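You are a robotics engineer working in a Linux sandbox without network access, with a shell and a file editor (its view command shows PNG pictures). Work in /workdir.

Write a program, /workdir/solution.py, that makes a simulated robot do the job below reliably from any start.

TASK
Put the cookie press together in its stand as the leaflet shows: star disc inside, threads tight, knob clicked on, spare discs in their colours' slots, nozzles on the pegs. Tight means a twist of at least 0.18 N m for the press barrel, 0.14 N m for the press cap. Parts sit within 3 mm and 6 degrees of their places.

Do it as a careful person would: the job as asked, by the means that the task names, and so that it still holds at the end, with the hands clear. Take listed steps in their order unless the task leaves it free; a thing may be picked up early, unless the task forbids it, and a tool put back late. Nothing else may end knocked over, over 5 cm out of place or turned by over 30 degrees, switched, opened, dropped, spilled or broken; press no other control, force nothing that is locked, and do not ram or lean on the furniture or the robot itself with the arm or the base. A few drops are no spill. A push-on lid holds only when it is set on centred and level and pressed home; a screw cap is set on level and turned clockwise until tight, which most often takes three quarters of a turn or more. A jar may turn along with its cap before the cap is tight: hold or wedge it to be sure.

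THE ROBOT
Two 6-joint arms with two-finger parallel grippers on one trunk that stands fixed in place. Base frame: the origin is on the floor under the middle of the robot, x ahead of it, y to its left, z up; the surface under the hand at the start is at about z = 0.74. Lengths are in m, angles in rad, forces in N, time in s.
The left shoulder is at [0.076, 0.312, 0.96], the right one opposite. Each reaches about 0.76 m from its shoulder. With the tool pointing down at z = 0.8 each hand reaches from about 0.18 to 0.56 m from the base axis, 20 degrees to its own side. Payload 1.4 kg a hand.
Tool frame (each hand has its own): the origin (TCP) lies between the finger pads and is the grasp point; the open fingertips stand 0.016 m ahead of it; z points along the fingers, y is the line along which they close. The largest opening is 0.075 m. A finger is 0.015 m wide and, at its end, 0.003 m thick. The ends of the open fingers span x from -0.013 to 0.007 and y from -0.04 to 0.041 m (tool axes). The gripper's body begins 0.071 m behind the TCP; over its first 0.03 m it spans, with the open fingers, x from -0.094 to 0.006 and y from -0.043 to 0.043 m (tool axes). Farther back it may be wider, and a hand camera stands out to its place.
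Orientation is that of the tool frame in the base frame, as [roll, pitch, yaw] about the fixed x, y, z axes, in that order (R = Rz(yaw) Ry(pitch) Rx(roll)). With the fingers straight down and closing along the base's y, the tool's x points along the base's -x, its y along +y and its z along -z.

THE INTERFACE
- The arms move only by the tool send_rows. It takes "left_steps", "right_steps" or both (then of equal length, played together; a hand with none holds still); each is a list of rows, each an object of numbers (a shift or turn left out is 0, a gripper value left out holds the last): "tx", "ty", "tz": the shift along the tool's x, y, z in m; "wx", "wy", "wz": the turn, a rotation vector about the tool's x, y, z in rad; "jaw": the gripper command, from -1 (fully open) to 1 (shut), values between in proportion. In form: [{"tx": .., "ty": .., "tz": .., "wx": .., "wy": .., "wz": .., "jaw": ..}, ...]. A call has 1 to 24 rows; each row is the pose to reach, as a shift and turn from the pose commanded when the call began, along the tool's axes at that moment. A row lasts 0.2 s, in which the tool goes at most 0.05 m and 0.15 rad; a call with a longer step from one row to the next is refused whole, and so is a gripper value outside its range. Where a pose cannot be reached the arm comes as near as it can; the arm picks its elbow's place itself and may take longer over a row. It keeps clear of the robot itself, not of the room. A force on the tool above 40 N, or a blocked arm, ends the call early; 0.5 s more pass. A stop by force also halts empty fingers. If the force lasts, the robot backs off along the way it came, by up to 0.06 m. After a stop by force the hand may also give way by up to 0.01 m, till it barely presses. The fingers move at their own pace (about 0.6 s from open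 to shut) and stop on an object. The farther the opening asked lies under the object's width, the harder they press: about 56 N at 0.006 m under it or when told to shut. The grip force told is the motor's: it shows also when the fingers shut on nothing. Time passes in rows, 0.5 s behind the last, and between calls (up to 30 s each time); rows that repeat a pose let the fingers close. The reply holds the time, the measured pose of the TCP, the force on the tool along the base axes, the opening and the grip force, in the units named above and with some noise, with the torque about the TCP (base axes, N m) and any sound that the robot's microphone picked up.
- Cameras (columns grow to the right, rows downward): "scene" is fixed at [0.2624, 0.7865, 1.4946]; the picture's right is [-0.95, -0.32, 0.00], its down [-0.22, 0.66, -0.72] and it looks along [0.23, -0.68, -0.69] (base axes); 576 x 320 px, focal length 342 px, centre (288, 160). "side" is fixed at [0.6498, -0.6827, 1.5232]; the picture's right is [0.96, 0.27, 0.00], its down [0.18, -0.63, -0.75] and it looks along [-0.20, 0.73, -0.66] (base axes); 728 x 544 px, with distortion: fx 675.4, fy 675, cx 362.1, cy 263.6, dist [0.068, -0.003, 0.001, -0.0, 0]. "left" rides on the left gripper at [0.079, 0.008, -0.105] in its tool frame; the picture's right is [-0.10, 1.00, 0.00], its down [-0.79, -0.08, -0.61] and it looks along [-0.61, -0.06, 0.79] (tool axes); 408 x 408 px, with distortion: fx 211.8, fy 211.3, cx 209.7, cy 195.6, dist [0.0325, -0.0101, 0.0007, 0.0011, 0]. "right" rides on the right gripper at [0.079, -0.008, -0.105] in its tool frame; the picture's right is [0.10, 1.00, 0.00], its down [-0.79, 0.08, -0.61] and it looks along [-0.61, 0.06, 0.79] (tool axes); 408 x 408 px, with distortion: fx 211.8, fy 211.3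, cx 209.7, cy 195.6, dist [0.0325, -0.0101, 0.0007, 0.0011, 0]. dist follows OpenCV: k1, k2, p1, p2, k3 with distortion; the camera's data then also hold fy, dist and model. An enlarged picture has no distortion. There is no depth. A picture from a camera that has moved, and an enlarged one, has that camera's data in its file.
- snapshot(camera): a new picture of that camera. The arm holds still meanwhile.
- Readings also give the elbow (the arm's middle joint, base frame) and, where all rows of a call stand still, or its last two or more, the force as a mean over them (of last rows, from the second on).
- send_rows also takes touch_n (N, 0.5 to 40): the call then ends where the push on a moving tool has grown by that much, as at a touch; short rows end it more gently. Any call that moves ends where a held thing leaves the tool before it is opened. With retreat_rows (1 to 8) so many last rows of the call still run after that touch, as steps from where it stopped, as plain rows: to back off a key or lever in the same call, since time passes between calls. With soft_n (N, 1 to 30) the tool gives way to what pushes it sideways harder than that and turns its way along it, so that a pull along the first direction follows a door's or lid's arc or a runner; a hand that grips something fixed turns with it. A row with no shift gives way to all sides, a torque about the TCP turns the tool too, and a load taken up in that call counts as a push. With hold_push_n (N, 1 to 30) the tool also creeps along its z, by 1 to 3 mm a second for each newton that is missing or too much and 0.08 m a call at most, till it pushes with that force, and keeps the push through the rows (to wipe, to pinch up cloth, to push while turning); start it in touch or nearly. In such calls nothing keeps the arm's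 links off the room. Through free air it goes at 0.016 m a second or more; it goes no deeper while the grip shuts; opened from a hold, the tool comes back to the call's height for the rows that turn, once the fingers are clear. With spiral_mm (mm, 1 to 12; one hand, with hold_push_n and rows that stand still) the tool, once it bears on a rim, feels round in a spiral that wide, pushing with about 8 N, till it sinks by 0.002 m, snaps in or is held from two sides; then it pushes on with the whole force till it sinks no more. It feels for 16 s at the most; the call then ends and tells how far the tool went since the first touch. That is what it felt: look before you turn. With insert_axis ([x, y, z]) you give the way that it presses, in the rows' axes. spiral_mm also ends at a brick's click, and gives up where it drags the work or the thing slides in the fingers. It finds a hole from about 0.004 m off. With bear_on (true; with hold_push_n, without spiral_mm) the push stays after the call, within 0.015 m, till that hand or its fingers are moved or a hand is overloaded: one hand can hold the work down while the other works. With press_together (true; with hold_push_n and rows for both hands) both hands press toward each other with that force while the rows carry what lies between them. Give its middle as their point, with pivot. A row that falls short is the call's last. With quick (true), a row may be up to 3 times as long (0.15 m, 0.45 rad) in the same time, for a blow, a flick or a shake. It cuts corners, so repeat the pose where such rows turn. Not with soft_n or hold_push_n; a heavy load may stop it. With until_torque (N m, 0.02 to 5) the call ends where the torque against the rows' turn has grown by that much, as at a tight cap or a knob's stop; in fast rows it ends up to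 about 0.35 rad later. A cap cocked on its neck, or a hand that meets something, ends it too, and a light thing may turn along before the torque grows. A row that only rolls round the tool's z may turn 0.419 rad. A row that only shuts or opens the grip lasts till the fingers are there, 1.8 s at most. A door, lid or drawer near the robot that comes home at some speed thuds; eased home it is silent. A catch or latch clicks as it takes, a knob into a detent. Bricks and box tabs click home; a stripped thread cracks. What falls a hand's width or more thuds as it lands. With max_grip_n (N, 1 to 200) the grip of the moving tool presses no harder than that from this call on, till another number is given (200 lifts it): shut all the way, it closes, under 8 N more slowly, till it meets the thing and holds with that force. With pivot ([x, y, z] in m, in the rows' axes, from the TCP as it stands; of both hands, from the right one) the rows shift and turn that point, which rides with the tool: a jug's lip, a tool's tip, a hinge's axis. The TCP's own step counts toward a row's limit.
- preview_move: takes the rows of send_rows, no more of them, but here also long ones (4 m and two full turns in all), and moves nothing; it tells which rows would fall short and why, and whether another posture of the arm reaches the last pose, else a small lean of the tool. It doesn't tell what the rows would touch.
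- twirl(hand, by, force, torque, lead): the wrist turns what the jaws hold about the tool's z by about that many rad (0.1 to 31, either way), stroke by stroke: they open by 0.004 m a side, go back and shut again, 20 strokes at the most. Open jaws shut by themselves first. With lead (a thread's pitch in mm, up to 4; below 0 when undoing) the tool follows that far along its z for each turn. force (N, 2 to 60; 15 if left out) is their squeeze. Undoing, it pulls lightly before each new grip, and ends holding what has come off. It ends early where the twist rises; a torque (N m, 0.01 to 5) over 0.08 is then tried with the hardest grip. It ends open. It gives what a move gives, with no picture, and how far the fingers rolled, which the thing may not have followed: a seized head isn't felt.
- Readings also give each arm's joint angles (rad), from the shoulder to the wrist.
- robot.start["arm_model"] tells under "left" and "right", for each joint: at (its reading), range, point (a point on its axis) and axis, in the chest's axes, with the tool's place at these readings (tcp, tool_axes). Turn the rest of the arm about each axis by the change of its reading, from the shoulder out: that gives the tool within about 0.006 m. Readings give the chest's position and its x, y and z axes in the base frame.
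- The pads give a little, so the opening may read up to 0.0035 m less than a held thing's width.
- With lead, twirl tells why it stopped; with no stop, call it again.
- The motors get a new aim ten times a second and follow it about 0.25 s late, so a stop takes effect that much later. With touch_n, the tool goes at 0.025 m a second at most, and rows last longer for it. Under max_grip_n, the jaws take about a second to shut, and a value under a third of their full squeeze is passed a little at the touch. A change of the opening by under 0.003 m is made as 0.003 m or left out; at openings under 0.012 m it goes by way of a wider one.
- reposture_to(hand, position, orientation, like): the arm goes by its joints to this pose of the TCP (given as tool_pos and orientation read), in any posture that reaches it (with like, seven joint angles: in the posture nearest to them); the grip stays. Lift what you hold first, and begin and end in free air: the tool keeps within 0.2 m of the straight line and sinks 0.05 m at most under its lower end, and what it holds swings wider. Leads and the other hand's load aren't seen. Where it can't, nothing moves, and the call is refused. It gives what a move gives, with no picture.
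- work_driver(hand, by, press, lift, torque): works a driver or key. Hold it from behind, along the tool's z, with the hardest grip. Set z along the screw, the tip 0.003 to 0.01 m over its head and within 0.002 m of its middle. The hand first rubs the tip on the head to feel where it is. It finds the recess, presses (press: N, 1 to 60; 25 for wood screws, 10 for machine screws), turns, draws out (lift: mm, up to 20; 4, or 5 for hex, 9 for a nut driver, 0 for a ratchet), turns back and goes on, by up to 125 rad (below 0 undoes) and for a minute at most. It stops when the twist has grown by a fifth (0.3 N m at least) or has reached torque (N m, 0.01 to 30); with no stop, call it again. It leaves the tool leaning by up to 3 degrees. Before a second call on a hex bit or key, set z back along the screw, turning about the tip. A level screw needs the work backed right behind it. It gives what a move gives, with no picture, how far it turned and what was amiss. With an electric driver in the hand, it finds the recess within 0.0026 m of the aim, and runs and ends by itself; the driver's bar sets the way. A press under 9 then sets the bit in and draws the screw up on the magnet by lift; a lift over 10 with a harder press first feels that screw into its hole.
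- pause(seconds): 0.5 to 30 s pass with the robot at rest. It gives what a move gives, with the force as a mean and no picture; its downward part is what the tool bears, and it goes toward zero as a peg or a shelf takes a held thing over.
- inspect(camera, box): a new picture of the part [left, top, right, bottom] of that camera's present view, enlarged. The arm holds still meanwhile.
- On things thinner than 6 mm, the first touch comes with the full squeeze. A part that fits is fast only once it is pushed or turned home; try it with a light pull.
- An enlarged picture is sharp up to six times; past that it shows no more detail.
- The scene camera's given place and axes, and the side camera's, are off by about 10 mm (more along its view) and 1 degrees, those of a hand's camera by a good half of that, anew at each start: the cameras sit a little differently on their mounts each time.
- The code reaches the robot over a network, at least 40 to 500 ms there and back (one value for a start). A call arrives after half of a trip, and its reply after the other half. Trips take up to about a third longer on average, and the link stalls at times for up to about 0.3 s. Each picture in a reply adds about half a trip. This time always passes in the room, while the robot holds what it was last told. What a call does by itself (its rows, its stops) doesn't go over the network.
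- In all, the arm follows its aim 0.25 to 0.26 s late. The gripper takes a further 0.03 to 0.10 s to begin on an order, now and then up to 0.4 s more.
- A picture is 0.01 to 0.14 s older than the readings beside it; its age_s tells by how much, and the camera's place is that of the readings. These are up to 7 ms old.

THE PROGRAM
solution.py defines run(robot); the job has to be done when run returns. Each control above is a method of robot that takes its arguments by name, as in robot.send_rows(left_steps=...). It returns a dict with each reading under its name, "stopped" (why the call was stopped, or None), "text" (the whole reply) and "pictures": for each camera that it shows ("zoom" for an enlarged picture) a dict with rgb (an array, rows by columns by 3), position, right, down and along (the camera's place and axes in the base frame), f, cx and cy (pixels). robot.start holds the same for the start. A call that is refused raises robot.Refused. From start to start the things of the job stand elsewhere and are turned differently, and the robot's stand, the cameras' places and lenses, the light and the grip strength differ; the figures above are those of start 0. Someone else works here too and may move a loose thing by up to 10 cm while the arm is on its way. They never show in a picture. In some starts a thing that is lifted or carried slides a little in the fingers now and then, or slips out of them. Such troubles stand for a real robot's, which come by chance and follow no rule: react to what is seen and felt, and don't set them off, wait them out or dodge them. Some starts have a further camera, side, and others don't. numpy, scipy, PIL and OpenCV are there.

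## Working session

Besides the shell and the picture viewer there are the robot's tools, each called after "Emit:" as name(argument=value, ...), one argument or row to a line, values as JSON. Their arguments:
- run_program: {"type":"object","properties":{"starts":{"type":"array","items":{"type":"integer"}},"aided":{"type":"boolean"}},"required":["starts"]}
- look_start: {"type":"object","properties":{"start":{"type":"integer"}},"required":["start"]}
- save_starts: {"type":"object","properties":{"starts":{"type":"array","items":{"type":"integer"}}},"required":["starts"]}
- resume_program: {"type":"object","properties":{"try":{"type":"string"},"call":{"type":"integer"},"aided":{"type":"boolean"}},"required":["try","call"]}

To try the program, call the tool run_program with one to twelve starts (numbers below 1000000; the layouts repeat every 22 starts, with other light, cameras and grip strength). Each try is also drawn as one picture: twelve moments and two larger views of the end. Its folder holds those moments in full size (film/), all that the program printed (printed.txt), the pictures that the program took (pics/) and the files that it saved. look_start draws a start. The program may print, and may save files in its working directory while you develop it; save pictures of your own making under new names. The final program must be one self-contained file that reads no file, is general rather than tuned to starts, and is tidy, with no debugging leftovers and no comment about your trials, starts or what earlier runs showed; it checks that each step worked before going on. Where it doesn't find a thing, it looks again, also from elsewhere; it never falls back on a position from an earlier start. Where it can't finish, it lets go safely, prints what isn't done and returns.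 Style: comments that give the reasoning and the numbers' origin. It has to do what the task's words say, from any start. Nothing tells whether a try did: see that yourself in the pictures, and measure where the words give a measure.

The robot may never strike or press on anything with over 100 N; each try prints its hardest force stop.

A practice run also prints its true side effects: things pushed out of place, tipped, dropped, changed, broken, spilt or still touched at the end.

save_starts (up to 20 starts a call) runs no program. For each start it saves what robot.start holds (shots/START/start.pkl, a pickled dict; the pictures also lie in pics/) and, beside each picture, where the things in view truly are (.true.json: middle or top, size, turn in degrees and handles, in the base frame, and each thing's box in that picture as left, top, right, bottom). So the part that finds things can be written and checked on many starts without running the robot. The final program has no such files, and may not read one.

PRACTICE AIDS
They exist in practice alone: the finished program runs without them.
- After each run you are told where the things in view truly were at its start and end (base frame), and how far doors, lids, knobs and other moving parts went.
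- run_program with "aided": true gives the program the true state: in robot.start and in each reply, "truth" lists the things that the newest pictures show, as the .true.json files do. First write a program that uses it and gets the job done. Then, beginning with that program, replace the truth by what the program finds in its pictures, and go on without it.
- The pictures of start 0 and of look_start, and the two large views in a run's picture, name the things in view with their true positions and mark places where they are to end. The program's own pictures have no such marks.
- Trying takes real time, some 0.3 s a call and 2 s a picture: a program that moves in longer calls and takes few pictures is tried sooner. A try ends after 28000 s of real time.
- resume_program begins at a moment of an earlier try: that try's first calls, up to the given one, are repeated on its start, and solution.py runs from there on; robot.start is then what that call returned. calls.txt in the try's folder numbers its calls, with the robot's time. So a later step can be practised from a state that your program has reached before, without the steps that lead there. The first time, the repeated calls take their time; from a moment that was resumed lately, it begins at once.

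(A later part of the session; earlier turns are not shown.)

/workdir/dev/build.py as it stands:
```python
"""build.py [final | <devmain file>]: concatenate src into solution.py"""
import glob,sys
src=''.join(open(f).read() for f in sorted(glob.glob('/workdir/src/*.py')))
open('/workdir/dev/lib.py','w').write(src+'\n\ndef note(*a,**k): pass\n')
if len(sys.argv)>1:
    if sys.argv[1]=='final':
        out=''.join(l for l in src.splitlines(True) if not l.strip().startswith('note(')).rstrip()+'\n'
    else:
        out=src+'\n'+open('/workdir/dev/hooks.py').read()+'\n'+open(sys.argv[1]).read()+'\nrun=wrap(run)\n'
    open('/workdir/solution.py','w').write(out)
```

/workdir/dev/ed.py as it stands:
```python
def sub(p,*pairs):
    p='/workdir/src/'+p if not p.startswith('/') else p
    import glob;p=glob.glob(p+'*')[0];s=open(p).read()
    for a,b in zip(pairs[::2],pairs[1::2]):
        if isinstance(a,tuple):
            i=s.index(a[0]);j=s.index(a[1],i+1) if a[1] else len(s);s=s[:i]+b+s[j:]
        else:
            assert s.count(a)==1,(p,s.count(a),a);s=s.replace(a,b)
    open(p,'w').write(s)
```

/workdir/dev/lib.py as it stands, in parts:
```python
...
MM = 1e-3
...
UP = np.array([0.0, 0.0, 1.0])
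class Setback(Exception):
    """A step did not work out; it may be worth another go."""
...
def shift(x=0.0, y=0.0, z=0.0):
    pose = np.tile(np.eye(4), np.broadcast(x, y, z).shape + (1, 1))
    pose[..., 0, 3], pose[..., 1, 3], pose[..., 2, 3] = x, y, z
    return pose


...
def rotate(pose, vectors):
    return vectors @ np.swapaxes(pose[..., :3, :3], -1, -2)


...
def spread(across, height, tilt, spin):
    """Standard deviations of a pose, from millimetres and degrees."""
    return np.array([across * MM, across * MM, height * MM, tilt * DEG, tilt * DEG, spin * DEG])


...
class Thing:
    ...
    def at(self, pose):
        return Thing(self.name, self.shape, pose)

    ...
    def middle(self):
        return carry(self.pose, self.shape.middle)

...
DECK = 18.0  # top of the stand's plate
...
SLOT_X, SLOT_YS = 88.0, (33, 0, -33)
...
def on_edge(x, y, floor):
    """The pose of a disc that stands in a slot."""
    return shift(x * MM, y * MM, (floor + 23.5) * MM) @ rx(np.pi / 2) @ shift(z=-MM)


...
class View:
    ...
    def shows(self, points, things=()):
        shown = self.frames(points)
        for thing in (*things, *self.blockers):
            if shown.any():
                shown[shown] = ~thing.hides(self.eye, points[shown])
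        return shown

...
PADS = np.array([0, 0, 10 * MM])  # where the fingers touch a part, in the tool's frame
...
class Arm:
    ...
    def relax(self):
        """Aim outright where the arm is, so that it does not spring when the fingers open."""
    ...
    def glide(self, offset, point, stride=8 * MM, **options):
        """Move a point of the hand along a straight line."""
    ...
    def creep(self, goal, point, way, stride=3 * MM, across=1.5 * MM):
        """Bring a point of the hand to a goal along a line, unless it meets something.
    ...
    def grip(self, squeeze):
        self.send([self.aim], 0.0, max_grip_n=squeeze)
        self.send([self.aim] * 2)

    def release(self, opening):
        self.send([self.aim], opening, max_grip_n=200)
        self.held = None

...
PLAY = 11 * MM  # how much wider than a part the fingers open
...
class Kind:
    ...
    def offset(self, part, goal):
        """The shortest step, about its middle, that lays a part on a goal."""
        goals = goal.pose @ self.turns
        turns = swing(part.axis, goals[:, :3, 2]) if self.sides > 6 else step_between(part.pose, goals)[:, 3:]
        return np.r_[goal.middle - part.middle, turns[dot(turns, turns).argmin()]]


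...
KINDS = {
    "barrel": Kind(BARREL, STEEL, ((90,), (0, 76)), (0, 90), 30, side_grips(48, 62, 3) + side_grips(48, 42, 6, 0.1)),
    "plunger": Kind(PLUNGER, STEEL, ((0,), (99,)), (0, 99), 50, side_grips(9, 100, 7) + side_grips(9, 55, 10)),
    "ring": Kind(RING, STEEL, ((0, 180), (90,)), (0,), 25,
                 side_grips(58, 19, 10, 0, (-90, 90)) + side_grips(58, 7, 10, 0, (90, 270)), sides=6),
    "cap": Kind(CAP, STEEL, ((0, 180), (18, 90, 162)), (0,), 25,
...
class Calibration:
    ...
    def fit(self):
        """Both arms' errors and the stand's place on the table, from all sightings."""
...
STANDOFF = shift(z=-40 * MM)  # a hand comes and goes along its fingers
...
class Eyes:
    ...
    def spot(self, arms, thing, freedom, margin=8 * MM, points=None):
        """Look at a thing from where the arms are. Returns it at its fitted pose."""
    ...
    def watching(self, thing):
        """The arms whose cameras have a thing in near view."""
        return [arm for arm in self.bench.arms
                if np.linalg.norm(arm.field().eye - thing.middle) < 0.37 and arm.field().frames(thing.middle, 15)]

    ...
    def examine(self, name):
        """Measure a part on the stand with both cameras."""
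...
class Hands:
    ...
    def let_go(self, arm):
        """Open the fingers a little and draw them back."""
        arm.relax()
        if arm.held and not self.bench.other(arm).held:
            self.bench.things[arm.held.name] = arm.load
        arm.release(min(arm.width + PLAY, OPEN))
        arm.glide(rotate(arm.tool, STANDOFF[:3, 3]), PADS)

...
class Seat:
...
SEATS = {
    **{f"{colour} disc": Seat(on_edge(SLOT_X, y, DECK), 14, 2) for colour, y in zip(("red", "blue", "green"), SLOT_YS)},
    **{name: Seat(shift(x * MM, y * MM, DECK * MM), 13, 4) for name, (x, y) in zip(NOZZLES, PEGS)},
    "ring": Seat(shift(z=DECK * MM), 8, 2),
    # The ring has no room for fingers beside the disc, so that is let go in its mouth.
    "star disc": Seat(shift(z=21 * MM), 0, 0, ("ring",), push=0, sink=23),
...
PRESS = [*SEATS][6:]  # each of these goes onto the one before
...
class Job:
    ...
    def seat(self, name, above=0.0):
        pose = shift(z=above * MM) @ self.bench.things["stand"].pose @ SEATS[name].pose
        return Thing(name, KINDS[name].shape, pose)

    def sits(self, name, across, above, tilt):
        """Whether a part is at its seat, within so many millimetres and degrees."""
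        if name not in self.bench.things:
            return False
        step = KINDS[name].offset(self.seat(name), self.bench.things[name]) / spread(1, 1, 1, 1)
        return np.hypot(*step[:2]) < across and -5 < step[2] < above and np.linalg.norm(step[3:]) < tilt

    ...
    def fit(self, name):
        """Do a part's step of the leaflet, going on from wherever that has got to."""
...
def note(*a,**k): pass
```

Emit:
run_program(
  starts=[44,49,50,45,51],
  aided=true,
)

```text
start 44: the program ran to its end; ended at 623 s after 624 calls; force stops 0; side effects: disc heart is still touched; picture: runs/034_start44/film.png
truly, at the start (base frame, m): cookie press stand middle [0.466, 0.108, 0.756], turned 25.0 degrees; six-sided press ring middle [0.439, 0.327, 0.76], turned -178.0 degrees; star disc middle [0.485, -0.21, 0.761], turned 106.0 degrees; heart disc middle [0.535, -0.21, 0.773], turned 86.0 degrees; flower disc middle [0.615, -0.216, 0.773], turned 86.0 degrees; bar disc middle [0.575, -0.213, 0.773], turned 86.0 degrees; press plunger middle [0.606, -0.061, 0.806], turned 175.0 degrees; icing nozzle middle [0.444, 0.449, 0.771], turned 94.0 degrees; icing nozzle middle [0.534, 0.353, 0.771], turned -140.0 degrees; icing nozzle middle [0.495, 0.415, 0.771], turned -91.0 degrees; press barrel middle [0.568, 0.479, 0.774], turned -144.0 degrees; press cap middle [0.622, 0.326, 0.758], turned 102.0 degrees; press knob middle [0.467, -0.107, 0.763], turned 100.0 degrees; plain drying board middle [0.518, 0.378, 0.745], turned -86.0 degrees; striped tea towel middle [0.57, -0.38, 0.763], its own corners [[0.57, -0.412, 0.741], [0.68, -0.32, 0.749], [0.567, -0.325, 0.779], [0.414, -0.469, 0.741]], 21% lying open
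truly, at the end (base frame, m): cookie press stand middle [0.466, 0.108, 0.756], turned 25.0 degrees; six-sided press ring middle [0.439, 0.327, 0.76], turned -178.0 degrees; star disc middle [0.485, -0.21, 0.761], turned 106.0 degrees; heart disc middle [0.534, 0.177, 0.781], turned 26.0 degrees; flower disc middle [0.614, -0.216, 0.774], turned 86.0 degrees; bar disc middle [0.574, -0.213, 0.773], turned 86.0 degrees; press plunger middle [0.606, -0.061, 0.806], turned 174.0 degrees; icing nozzle middle [0.444, 0.449, 0.771], turned 94.0 degrees; icing nozzle middle [0.534, 0.353, 0.771], turned -140.0 degrees; icing nozzle middle [0.495, 0.415, 0.771], turned -91.0 degrees; press barrel middle [0.568, 0.479, 0.774], turned -144.0 degrees; press cap middle [0.622, 0.326, 0.758], turned 102.0 degrees; press knob middle [0.466, -0.107, 0.763], turned 100.0 degrees; plain drying board middle [0.518, 0.378, 0.745], turned -86.0 degrees; cookie press leaflet middle [0.797, 0.1, 0.873], turned -91.0 degrees; slotted drying board middle [0.558, -0.157, 0.752], turned -95.0 degrees

start 49: the program ran to its end; ended at 641 s after 620 calls; force stops 0; side effects: disc heart is still touched; picture: runs/034_start49/film.png
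truly, at the start (base frame, m): cookie press stand middle [0.48, -0.015, 0.756], turned -163.0 degrees; six-sided press ring middle [0.47, 0.237, 0.76], turned 102.0 degrees; star disc middle [0.413, -0.325, 0.761], turned 111.0 degrees; heart disc middle [0.463, -0.321, 0.773], turned 91.0 degrees; flower disc middle [0.543, -0.32, 0.773], turned 91.0 degrees; bar disc middle [0.503, -0.321, 0.773], turned 91.0 degrees; press plunger middle [0.449, -0.222, 0.806], turned -162.0 degrees; icing nozzle middle [0.487, 0.363, 0.771], turned -143.0 degrees; icing nozzle middle [0.449, 0.309, 0.771], turned -135.0 degrees; icing nozzle middle [0.657, 0.237, 0.75], turned -101.0 degrees; press barrel middle [0.604, 0.406, 0.773], turned 88.0 degrees; press cap middle [0.624, 0.326, 0.758], turned 13.0 degrees; press knob middle [0.586, -0.359, 0.763], turned 39.0 degrees; plain drying board middle [0.528, 0.295, 0.745], turned -90.0 degrees; striped tea towel middle [0.57, -0.48, 0.763], its own corners [[0.57, -0.512, 0.741], [0.68, -0.42, 0.749], [0.567, -0.425, 0.779], [0.414, -0.569, 0.741]], 21% lying open; slotted drying board middle [0.482, -0.266, 0.752], turned -89.0 degrees
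truly, at the end (base frame, m): cookie press stand middle [0.48, -0.015, 0.756], turned -163.0 degrees; six-sided press ring middle [0.47, 0.237, 0.76], turned 102.0 degrees; star disc middle [0.413, -0.325, 0.761], turned 111.0 degrees; heart disc middle [0.402, -0.072, 0.785], turned -163.0 degrees; flower disc middle [0.543, -0.32, 0.774], turned 91.0 degrees; bar disc middle [0.503, -0.321, 0.773], turned 91.0 degrees; press plunger middle [0.449, -0.222, 0.806], turned -162.0 degrees; icing nozzle middle [0.487, 0.363, 0.771], turned -143.0 degrees; icing nozzle middle [0.449, 0.309, 0.771], turned -135.0 degrees; icing nozzle middle [0.657, 0.237, 0.75], turned -101.0 degrees; press barrel middle [0.604, 0.406, 0.773], turned 88.0 degrees; press cap middle [0.624, 0.326, 0.758], turned 13.0 degrees; press knob middle [0.586, -0.359, 0.763], turned 39.0 degrees; slotted drying board middle [0.482, -0.266, 0.752], turned -89.0 degrees; plain drying board middle [0.528, 0.295, 0.745], turned -90.0 degrees; cookie press leaflet middle [0.782, 0.047, 0.873], turned -88.0 degrees

start 50: the program ran to its end; ended at 556 s after 635 calls; force stops 0; side effects: disc heart is still touched; picture: runs/034_start50/film.png
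truly, at the start (base frame, m): cookie press stand middle [0.57, 0.171, 0.756], turned 104.0 degrees; six-sided press ring middle [0.448, 0.429, 0.76], turned 81.0 degrees; star disc middle [0.437, -0.19, 0.761], turned 117.0 degrees; heart disc middle [0.486, -0.181, 0.773], turned 97.0 degrees; flower disc middle [0.565, -0.171, 0.773], turned 97.0 degrees; bar disc middle [0.526, -0.176, 0.773], turned 97.0 degrees; press plunger middle [0.706, -0.165, 0.753], turned -88.0 degrees; icing nozzle middle [0.43, 0.496, 0.771], turned -162.0 degrees; icing nozzle middle [0.521, 0.551, 0.771], turned 43.0 degrees; icing nozzle middle [0.512, 0.503, 0.771], turned 89.0 degrees; press barrel middle [0.631, 0.517, 0.774], turned -156.0 degrees; press cap middle [0.552, 0.428, 0.758], turned -35.0 degrees; press knob middle [0.45, -0.098, 0.763], turned 52.0 degrees; striped tea towel middle [0.57, -0.33, 0.763], its own corners [[0.57, -0.362, 0.741], [0.68, -0.27, 0.749], [0.567, -0.275, 0.779], [0.414, -0.419, 0.741]], 21% lying open; plain drying board middle [0.529, 0.453, 0.745], turned -91.0 degrees; slotted drying board middle [0.499, -0.124, 0.752], turned -83.0 degrees
truly, at the end (base frame, m): cookie press stand middle [0.57, 0.171, 0.756], turned 104.0 degrees; six-sided press ring middle [0.448, 0.429, 0.76], turned 81.0 degrees; star disc middle [0.436, -0.19, 0.761], turned 117.0 degrees; heart disc middle [0.516, 0.251, 0.786], turned 100.0 degrees; flower disc middle [0.565, -0.171, 0.774], turned 97.0 degrees; bar disc middle [0.525, -0.176, 0.774], turned 97.0 degrees; press plunger middle [0.706, -0.165, 0.753], turned -88.0 degrees; icing nozzle middle [0.43, 0.496, 0.771], turned -162.0 degrees; icing nozzle middle [0.521, 0.551, 0.771], turned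 43.0 degrees; icing nozzle middle [0.512, 0.503, 0.771], turned 89.0 degrees; press barrel middle [0.631, 0.517, 0.774], turned -156.0 degrees; press cap middle [0.552, 0.428, 0.758], turned -35.0 degrees; press knob middle [0.449, -0.098, 0.763], turned 52.0 degrees; plain drying board middle [0.529, 0.453, 0.745], turned -91.0 degrees; cookie press leaflet middle [0.787, 0.115, 0.873], turned -86.0 degrees; slotted drying board middle [0.499, -0.124, 0.752], turned -83.0 degrees

start 45: the program ran to its end; ended at 392 s after 268 calls; force stops 0; side effects: none; picture: runs/034_start45/film.png
truly, at the start (base frame, m): cookie press stand middle [0.589, 0.056, 0.756], turned -94.0 degrees; six-sided press ring middle [0.472, 0.266, 0.76], turned 60.0 degrees; star disc middle [0.476, -0.267, 0.761], turned 114.0 degrees; heart disc middle [0.526, -0.261, 0.773], turned 94.0 degrees; flower disc middle [0.605, -0.256, 0.773], turned 94.0 degrees; bar disc middle [0.565, -0.259, 0.773], turned 94.0 degrees; press plunger middle [0.564, -0.158, 0.806], turned -54.0 degrees; icing nozzle middle [0.471, 0.402, 0.771], turned -25.0 degrees; icing nozzle middle [0.462, 0.343, 0.771], turned 160.0 degrees; icing nozzle middle [0.53, 0.394, 0.771], turned 49.0 degrees; press barrel middle [0.601, 0.378, 0.774], turned 36.0 degrees; press cap middle [0.568, 0.278, 0.758], turned 75.0 degrees; press knob middle [0.449, -0.131, 0.763], turned 9.0 degrees; striped tea towel middle [0.57, -0.43, 0.763], its own corners [[0.57, -0.462, 0.741], [0.68, -0.37, 0.749], [0.567, -0.375, 0.779], [0.414, -0.519, 0.741]], 21% lying open; plain drying board middle [0.54, 0.357, 0.745], turned -85.0 degrees; slotted drying board middle [0.542, -0.205, 0.752],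 turned -86.0 degrees
truly, at the end (base frame, m): cookie press stand middle [0.589, 0.056, 0.756], turned -94.0 degrees; six-sided press ring middle [0.472, 0.266, 0.76], turned 60.0 degrees; star disc middle [0.475, -0.267, 0.761], turned 113.0 degrees; heart disc middle [0.617, -0.038, 0.781], turned 87.0 degrees; flower disc middle [0.605, -0.256, 0.774], turned 93.0 degrees; bar disc middle [0.565, -0.259, 0.774], turned 93.0 degrees; press plunger middle [0.564, -0.159, 0.806], turned -54.0 degrees; icing nozzle middle [0.471, 0.402, 0.771], turned -25.0 degrees; icing nozzle middle [0.462, 0.343, 0.771], turned 160.0 degrees; icing nozzle middle [0.53, 0.394, 0.771], turned 49.0 degrees; press barrel middle [0.601, 0.378, 0.774], turned 36.0 degrees; press cap middle [0.568, 0.278, 0.758], turned 75.0 degrees; press knob middle [0.449, -0.13, 0.763], turned 9.0 degrees; slotted drying board middle [0.541, -0.205, 0.752], turned -87.0 degrees; cookie press leaflet middle [0.781, 0.112, 0.873], turned -90.0 degrees; plain drying board middle [0.54, 0.357, 0.745], turned -85.0 degrees
aceback (most recent call last):
  File "solution.py", line 2262, in g
    try: f(_R)
         ~^^^^
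  File "solution.py", line 2308, in run
    arm.grip(20)
    ~~~~~~~~^^^^
  File "solution.py", line 984, in grip
    self.send([self.aim], 0.0, max_grip_n=squeeze)
    ~~~~~~~~~^^^^^^^^^^^^^^^^^^^^^^^^^^^^^^^^^^^^^
  File "solution.py", line 885, in send
    raise Setback(f"the {self.side} arm was stopped: {reply['stopped'] or 'out of reach'}")
<run_path>.Setback: the right arm was stopped: stopped in row 1 (right hand): the held thing left the tool; the commanded pose is now the measured one

start 51: the program ran to its end; ended at 528 s after 637 calls; force stops 0; side effects: disc heart is still touched; picture: runs/034_start51/film.png
truly, at the start (base frame, m): cookie press stand middle [0.519, 0.092, 0.756], turned 142.0 degrees; six-sided press ring middle [0.427, 0.298, 0.76], turned -156.0 degrees; star disc middle [0.475, -0.267, 0.761], turned 114.0 degrees; heart disc middle [0.525, -0.26, 0.773], turned 94.0 degrees; flower disc middle [0.604, -0.255, 0.773], turned 94.0 degrees; bar disc middle [0.564, -0.257, 0.773], turned 94.0 degrees; press plunger middle [0.634, -0.105, 0.806], turned 5.0 degrees; icing nozzle middle [0.439, 0.514, 0.75], turned 167.0 degrees; icing nozzle middle [0.427, 0.398, 0.771], turned 4.0 degrees; icing nozzle middle [0.527, 0.427, 0.771], turned 96.0 degrees; press barrel middle [0.613, 0.437, 0.774], turned -165.0 degrees; press cap middle [0.581, 0.316, 0.758], turned -41.0 degrees; press knob middle [0.429, -0.037, 0.753], turned 71.0 degrees; plain drying board middle [0.528, 0.345, 0.745], turned -90.0 degrees; striped tea towel middle [0.57, -0.43, 0.763], its own corners [[0.57, -0.462, 0.741], [0.68, -0.37, 0.749], [0.567, -0.375, 0.779], [0.414, -0.519, 0.741]], 21% lying open; slotted drying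 board middle [0.541, -0.204, 0.752], turned -86.0 degrees
truly, at the end (base frame, m): cookie press stand middle [0.519, 0.092, 0.756], turned 142.0 degrees; six-sided press ring middle [0.427, 0.298, 0.76], turned -156.0 degrees; star disc middle [0.474, -0.266, 0.761], turned 114.0 degrees; heart disc middle [0.429, 0.117, 0.781], turned 142.0 degrees; flower disc middle [0.603, -0.255, 0.774], turned 94.0 degrees; bar disc middle [0.563, -0.258, 0.774], turned 94.0 degrees; press plunger middle [0.634, -0.106, 0.806], turned 4.0 degrees; icing nozzle middle [0.439, 0.514, 0.75], turned 167.0 degrees; icing nozzle middle [0.427, 0.398, 0.771], turned 4.0 degrees; icing nozzle middle [0.527, 0.427, 0.771], turned 96.0 degrees; press barrel middle [0.613, 0.437, 0.774], turned -165.0 degrees; press cap middle [0.581, 0.316, 0.758], turned -41.0 degrees; press knob middle [0.429, -0.037, 0.753], turned 71.0 degrees; plain drying board middle [0.528, 0.345, 0.745], turned -90.0 degrees; slotted drying board middle [0.54, -0.204, 0.752], turned -86.0 degrees; cookie press leaflet middle [0.782, 0.013, 0.873], turned -87.0 degrees
truly, parts that move: small pan clasp turns from 0 (shut) to 90 (open) degrees: 90 at the start, 90 to 90 on the way, 90 at the end
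```

```bash
cd /workdir; for s in 44 49 50 51 45; do echo "== $s"; grep -h "plan red" runs/034_start$s/log.txt | head -1; for m in 0 1 2 3 4; do echo -n "m$m: "; grep -h "EXP $m" runs/034_start$s/log.txt | sed 's/.*roll \([^ ]*\) .*/\1/' | tr '\n' ' '; echo; done; done; grep -h EXP runs/034_start49/log.txt | head -10 | cut -c1-140;  grep -h EXP runs/034_start51/log.txt | head -10 | cut -c1-140
```

```text
== 44
[107 155s] plan red disc 0.2745 R2/180 (0.53,0.18,t90)
m0: -2.6 -0.7 -0.5 -0.2 -0.4 0.8 
m1: 0.1 -0.5 -0.8 -0.8 -0.8 -0.1 
m2: -0.1 -0.1 0.1 2.7 -1.3 -0.2 
m3: 0.1 -0.3 -0.7 -0.2 0.1 -0.2 
m4: -0.9 -0.1 -1.6 1.5 3.1 6.2 
== 49
[105 161s] plan red disc 0.0574 R2/180 (0.41,-0.08,t90)
m0: -4.1 0.3 4.3 0.3 0.0 -3.0 
m1: -2.4 0.3 1.9 0.2 0.3 2.6 
m2: -0.1 0.3 0.2 0.3 0.1 0.2 
m3: 1.3 -4.7 0.2 0.2 0.2 -0.2 
m4: 0.2 1.3 0.8 1.5 -4.6 0.4 
== 50
[103 130s] plan red disc 0.2889 L2/180 (0.53,0.24,t90)
m0: -6.4 -1.6 0.0 0.1 0.0 0.0 
m1: -1.0 0.0 0.0 -0.3 0.0 0.1 
m2: -2.2 0.1 -0.1 0.0 0.1 0.0 
m3: 5.7 0.2 -0.3 0.0 0.3 0.0 
m4: -7.8 0.1 0.1 0.1 -0.0 0.0 
== 51
[103 129s] plan red disc 0.5156 R47/-67 (0.42,0.13,t90)
m0: 1.9 0.3 0.3 -0.5 0.1 -0.1 
m1: 0.2 -0.1 -0.1 -0.5 -0.3 0.0 
m2: -0.3 -1.2 0.7 -0.6 0.2 0.4 
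m3: 0.5 -0.4 0.6 -0.1 -0.1 -0.3 
m4: 0.1 0.0 -0.0 0.2 0.0 0.3 
== 45
[105 177s] plan red disc 1.0991 R47/-52 (0.62,-0.03,t90)
m0: -5.1 -2.4 
m1: 0.3 0.5 
m2: -0.2 1.0 
m3: 0.4 
m4: 0.1 
[156 245s] EXP 0 1.4 1.4 before [ 0.4 0.2 -0.6] after [-3.7 0.2 0. ] roll -4.1 hand [0. 0.2 0. ]
[175 262s] EXP 1 1.4 1.9 before [-1.7 0.9 -0.6] after [-4.1 0.7 -0.2] roll -2.4 hand [-0. 0. 0.]
[187 272s] EXP 2 1.4 1.4 before [-1.6 0.2 2. ] after [-1.6 0.4 0. ] roll -0.1 hand [ 0.2 -0.3 -0.1]
[203 286s] EXP 3 1.4 1.9 before [-1. 0.5 0.5] after [ 0.4 0.6 -0.4] roll 1.3 hand [ 1.2 -0. -1.1]
[218 299s] EXP 4 1.4 1.9 before [0.7 0.8 0.6] after [ 0.9 1.5 -0.5] roll 0.2 hand [-0.7 -0. -0.5]
[235 314s] EXP 0 1.2 1.2 before [ 1.6 1. -0.9] after [ 1.8 1.3 -0.7] roll 0.3 hand [-0.1 0. 0.1]
[254 331s] EXP 1 1.0 1.0 before [1.8 0.5 0.1] after [ 2.1 0.5 -0.7] roll 0.3 hand [-0.2 -0.1 0.2]
[268 342s] EXP 2 1.4 1.4 before [0.3 0.7 1.1] after [ 0.6 0.8 -0.5] roll 0.3 hand [ 0.1 -0.2 -0. ]
[282 355s] EXP 3 1.4 1.9 before [-0.4 0.4 1.7] after [-5.2 0.4 -0.3] roll -4.7 hand [-0.1 -0.3 0. ]
[298 368s] EXP 4 1.4 1.7 before [-1.3 -0. 0.8] after [-0.1 0.6 -0.5] roll 1.3 hand [ 1.4 -0.1 0.4]
[160 203s] EXP 0 45.8 45.8 before [ 0.7 -0.8 -0.2] after [ 2.6 -0.6 -0.3] roll 1.9 hand [ 0.7 -0.3 1.7]
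[177 215s] EXP 1 45.8 46.2 before [ 1.4 -0.3 -0.9] after [ 1.5 0.2 -0.5] roll 0.2 hand [ 0.3 -0.1 0.1]
[189 223s] EXP 2 45.8 45.8 before [ 0.8 0.2 -0.6] after [ 0.6 0.4 -0.3] roll -0.3 hand [-0.1 -0.1 -0. ]
[205 234s] EXP 3 45.8 46.2 before [ 0.4 -0.5 0.6] after [ 0.9 0.1 -0.3] roll 0.5 hand [ 0.6 0.1 -1.3]
[219 243s] EXP 4 45.8 46.2 before [-0.2 0.3 -0.4] after [-0.1 0.5 -0.3] roll 0.1 hand [ 0.2 -0. -0.1]
[236 255s] EXP 0 45.8 45.8 before [ 1.3 -1.2 -0.8] after [ 1.7 -1.1 -0.6] roll 0.3 hand [ 0.3 -0.1 0.1]
[255 269s] EXP 1 45.8 46.2 before [ 1.7 -0.6 -1.2] after [ 1.6 -0. -0.6] roll -0.1 hand [-0. 0. -0.1]
[267 276s] EXP 2 45.8 45.8 before [ 0.5 -0.2 1.1] after [-0.7 0.3 -0.1] roll -1.2 hand [-0. 0. -0.]
[280 285s] EXP 3 45.8 46.2 before [ 0.8 -0.2 -0.2] after [ 0.3 0.3 -0.2] roll -0.4 hand [-0.4 0. -0.1]
[295 295s] EXP 4 45.8 46.2 before [ 1.3 -0.5 1.4] after [ 1.3 -0. -0.4] roll 0.0 hand [ 0.1 0.1 -0.1]
```

```bash
cd /workdir/dev; cat > e2.py <<'EOF'
from ed import sub
sub('70','''    def stroke(self, arm, path''','''    def centre(self, arm, goal):
        """A disc rolls along its slot till it finds a rest. Shift it, turned as it rests, to the middle."""
        opening, watchers = arm.width + PLAY, self.eyes.watching(goal)
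        arm.relax()
        arm.release(opening)
        for near in np.linspace(1.3 * MM, 2.2 * MM, 7):
            disc = self.bench.things[goal.name] = self.eyes.spot(watchers, goal, spread(2.5, 2, 2, 2))
            note("rolled", (disc.middle - goal.middle) / MM)
            if np.linalg.norm((disc.middle - goal.middle)[:2]) < near:
                break
            arm.grip(KINDS[goal.name].squeeze)
            arm.glide(4 * MM * UP, PADS)
            disc = self.eyes.spot(watchers, disc.at(shift(z=3 * MM) @ disc.pose), spread(2.5, 2, 2, 2))
            arm.creep(shift(*goal.middle + MM * UP - disc.middle) @ arm.tool, PADS, -UP, across=0.8 * MM)
            arm.release(opening)
        arm.withdraw()

    def stroke(self, arm, path''',
'''        arm.glide(rotate(arm.tool, STANDOFF[:3, 3]), PADS)
''','''        arm.withdraw()
''')
sub('30','''    def miss(self, goal, point):''','''    def withdraw(self):
        self.glide(rotate(self.tool, STANDOFF[:3, 3]), PADS)

    def miss(self, goal, point):''',
'''# Postures that hold a camera 0.4''','''STANDOFF = shift(z=-40 * MM)  # a hand comes and goes along its fingers
# Postures that hold a camera 0.4''')
sub('60','''STANDOFF = shift(z=-40 * MM)  # a hand comes and goes along its fingers
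''','')
sub('80','''    wrench: list = None  # the grips to screw it by
''','''    wrench: list = None  # the grips to screw it by
    play: float = 3  # mm that it may be off, from the task; less where the seat does not centre it
''',
'''Seat(on_edge(SLOT_X, y, DECK), 14, 2) for colour, y in zip(("red", "blue", "green"), SLOT_YS)},''',
'''Seat(on_edge(SLOT_X, y, DECK), 14, 2, play=2.4)
       for colour, y in zip(("red", "blue", "green"), SLOT_YS)},''',
'''PRESS = [*SEATS][6:]  # each of these goes onto the one before''','''SPARES, PRESS = [*SEATS][:3], [*SEATS][6:]  # each part of the press goes onto the one before''',
'''                    raise Setback(f"the {name} does not go in")
            self.hands.let_go(arm)
''','''                    raise Setback(f"the {name} does not go in")
            if name in SPARES:
                self.hands.centre(arm, goal)
            else:
                self.hands.let_go(arm)
''',
'not self.sits(name, 3, loose, 6):','not self.sits(name, seat.play, loose, 6):',
'''        if not self.sits(name, 3, 2.5, 6):  # the task's limits''','''        if not self.sits(name, seat.play, 2.5, 6):''',
'''    def back_off(self):''','''    def check_spares(self):
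        """A touch or a jolt can set a disc rolling, by less than a panorama shows."""
        for name in SPARES:
            self.eyes.examine(name)
            note("SPARE", name, KINDS[name].offset(self.seat(name), self.bench.things[name]) / spread(1, 1, 1, 1))
            if not self.sits(name, SEATS[name].play, 2.5, 6):
                self.done.remove(name)
                self.setbacks[name] += 1

    def back_off(self):''',
'''                    self.fit(step)
''','''                    self.fit(step)
                    if step in (*SPARES, "knob") and self.done >= {*SPARES}:
                        self.check_spares()
''')
EOF
python3 e2.py; cd ..
python3 dev/build.py; cat dev/all.sh; time bash dev/all.sh 2>&1 | tail -30 | cut -c1-200
```

```text
#!/bin/bash
cd /workdir/dev; python3 mock.py 0 1 2 3 4 5 6 7 8 9 10 > /tmp/a.txt 2>&1 & sleep 2; python3 mock.py 11 12 13 14 15 16 17 18 19 20 21 > /tmp/b.txt 2>&1; wait; cat /tmp/a.txt /tmp/b.txt | cut -c1-${W:-900}
    reply = getattr(self.robot, control)(**arguments)
            ~~~~~~~^^^^^^^^^^^^^^^^^^^^^
AttributeError: 'Fake' object has no attribute 'reposture_to'
Traceback (most recent call last):
  File "/workdir/dev/mock.py", line 61, in <module>
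    with contextlib.redirect_stdout(io.StringIO()) as f: job.run()
                                                         ~~~~~~~^^
  File "/workdir/dev/lib.py", line 2238, in run
    self.fit(step)
    ~~~~~~~~^^^^^^
  File "/workdir/dev/lib.py", line 2184, in fit
    self.insert(name)
    ~~~~~~~~~~~^^^^^^
  File "/workdir/dev/lib.py", line 2162, in insert
    self.hands.centre(arm, goal)
    ~~~~~~~~~~~~~~~~~^^^^^^^^^^^
  File "/workdir/dev/lib.py", line 1954, in centre
    arm.relax()
    ~~~~~~~~~^^
  File "/workdir/dev/lib.py", line 894, in relax
    self.call("reposture_to", hand=self.side, position=pose[:3, 3].tolist(),
    ~~~~~~~~~^^^^^^^^^^^^^^^^^^^^^^^^^^^^^^^^^^^^^^^^^^^^^^^^^^^^^^^^^^^^^^^
  File "/workdir/dev/lib.py", line 822, in call
    reply = getattr(self.robot, control)(**arguments)
            ~~~~~~~^^^^^^^^^^^^^^^^^^^^^
AttributeError: 'Fake' object has no attribute 'reposture_to'
real	0m3.848s
user	0m4.906s
sys	0m0.344s
```

```bash
cd /workdir; cat dev/mock.py
```

```text
"""mock.py layouts...: the whole job on a kinematic stand-in, to find planning faults"""
from util import *
import traceback
exec(open('world.py').read());exec(open('world.py').read(),vars(lib))
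np.set_printoptions(precision=1,suppress=True,linewidth=200)
OUT=[];V=int(os.environ.get('V',0))
def note(*a,**k):
    if a[0]=='SETBACK': OUT.append(f'SETBACK {a[2]} '+'>'.join(f.name for f in a[3][-3:]))
    elif a[0]=='plan':
        if a[2]>2.6 or V: OUT.append(f'{a[1]} {a[2]:.1f} '+' '.join(a[3:-1]))
    elif a[0] in('POOR','HIT') or a[0]=='sweep' and (V or a[1]>1): OUT.append(' '.join(f'{x:.1f}' if isinstance(x,float) else str(x) for x in a))
lib.note=note;lib.tr=lambda *a:'';lib.fresh=lambda *a:'';lib.checkpoint=lambda j,s:globals().__setitem__('STEP',s);lib.traceback=traceback
Arm.q=property(lambda s:s.__dict__.get('_q',s.reading('joint angles')[JOINTS]));Arm.width=property(lambda s:s.__dict__.get('_w',OPEN))
ROWS=[0]
def send(s,aims,width=None,**o):
    if np.isnan(aims).any(): raise Setback('stretched')
    aims=np.array(aims);ROWS[0]+=len(aims)+2.5
    if (aims<s.model.limits[:,0]-.01).any() or (aims>s.model.limits[:,1]+.01).any(): raise Setback('limit')
    for aim in aims: s.aim,s.lag=aim,(s.lag+aim-s.aim).clip(-FRICTION,FRICTION)
    s._q=s.aim-s.lag
    if width is not None and not o.get('max_grip_n',200)<200: s._w=width
Arm.send=send
def pin(s):
    if not s.aim_known: s.aim,s.aim_known,s.lag=s.q,True,np.zeros(6)
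Arm.pin_aim=pin
Arm.grip=lambda s,f:setattr(s,'_w',s._w-PLAY if s._w<OPEN else .05)
def spot(s,arms,thing,freedom,margin=0,points=None):
    n=[]
    for a in arms:
        v=a.field();v.blockers=[*a.body()[:2],a.palm_front(),*s.bench.other(a).body()];n.append(Trace(v,thing,s.bench.beside(thing.name)).count)
    if sum(n)<25 or V and min(n)<20: note('POOR',STEP,thing.name,n,traceback.extract_stack()[-2].name)
    if sum(n)<6: raise Setback('unseen '+thing.name)
    return thing
Eyes.spot=spot
_lu=Hands.line_up
def line_up(s,arm,*a):
    r=_lu(s,arm,*a)
    if len(s.eyes.watching(arm.load))<2: note('POOR',STEP,'one watcher')
    return r
Hands.line_up=line_up
def press(s,arm,tool,point,most,snaps): arm.send([arm.model.solve(tool)]);arm._q=arm.aim;return True
Hands.press=press
def stroke(s,arm,path,limit=np.inf): arm.send(leading(path));return [0.]*(len(path)//2-1)+[9. if np.isfinite(limit) else 0]
Hands.stroke=stroke
def arrow_from(s,barrel,side):
    arm=s.bench.face(barrel,lambda sights:3*sights@side);d=arm.field().eye-barrel.middle;OUT.append(f'arrow {arm.side[0]} {angle_between(d,side)/DEG:.0f}deg {np.linalg.norm(d):.2f}');s.bench.park(arm)
    s.n=getattr(s,'n',0)+1;return s.n==4
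Eyes.arrow_from=arrow_from
def setup(s,seed=0):
    job=Job(Fake(pickle.load(open(f'../shots/{s}/start.pkl','rb'))));b=job.bench;b.things=true_things(truth(s));b.explored=True;job.take_stock=lambda:None;job.arrow=1-int(os.environ.get('A',0))
    b.things['leaflet']=Thing('leaflet',LEAFLET,shift(*b.things['stand'].middle[:2]+(.255,0),TABLE))
    r=np.random.default_rng(s+100*seed)
    if seed:
        for a in b.arms: a.model.set_errors(r.normal(0,.6,22)*Kinematics.DOUBT)
    if r.random()<.5: b.things['barrel']=upended(b.things['barrel'])
    return job
if __name__=='__main__':
  for s in map(int,sys.argv[1:]):
    t0=time.time();OUT.clear();ROWS[0]=0;job=setup(s,int(os.environ.get('S',0)));lib.PATIENCE=1
    import io,contextlib
    with contextlib.redirect_stdout(io.StringIO()) as f: job.run()
    print(s,f'{time.time()-t0:.0f}s',f.getvalue().split('\n')[-2][:60].replace('The cookie press is put together.','ok'),'|',' | '.join(OUT),flush=True)
```

```bash
cd /workdir; python3 - <<'EOF'
s=open('dev/mock.py').read()
s=s.replace("    if not s.aim_known: s.aim,s.aim_known,s.lag=s.q,True,np.zeros(6)\nArm.pin_aim=pin","    s.aim,s.aim_known,s.lag=s.q,True,np.zeros(6)\nArm.relax=pin")
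open('dev/mock.py','w').write(s)
EOF
time W=330 bash dev/all.sh 2>&1 | tail -30
```

```text
0 26s ok | 
1 22s ok | sweep 1.1 left 21 37.5 | sweep 1.1 left 21 37.5
2 30s ok | 
3 29s ok | 
4 33s ok | 
5 43s ok | third nozzle 3.2 L25/-67 (0.32,0.22,t106) L25/-112 R25/45
6 25s ok | barrel 3.1 L48/-75 R48/68 | plunger 3.7 R9/-60 (0.30,-0.22,t0) L9/38
7 30s ok | 
8 26s ok | 
9 31s ok | 
10 27s ok | 
11 28s ok | 
12 29s ok | 
13 29s ok | second nozzle 2.9 L25/-120 R25/30 (0.32,0.03,t0) L25/22
14 27s Not done: third nozzle | third nozzle inf  | SETBACK no way to get the third nozzle to its place fit>insert>bring
15 33s ok | 
16 25s ok | 
17 27s ok | POOR barrel ring [21, 0] line_up
18 31s ok | 
19 30s ok | 
20 30s ok | 
21 32s ok | 
real	5m24.426s
user	10m35.734s
sys	0m4.177s
```

```bash
cd /workdir; python3 dev/build.py dev/m0.py; df -h /workdir | tail -1; du -sh runs
```

```text
/dev/vda        252G  4.1G   78G   6% /
2.6G	runs
```

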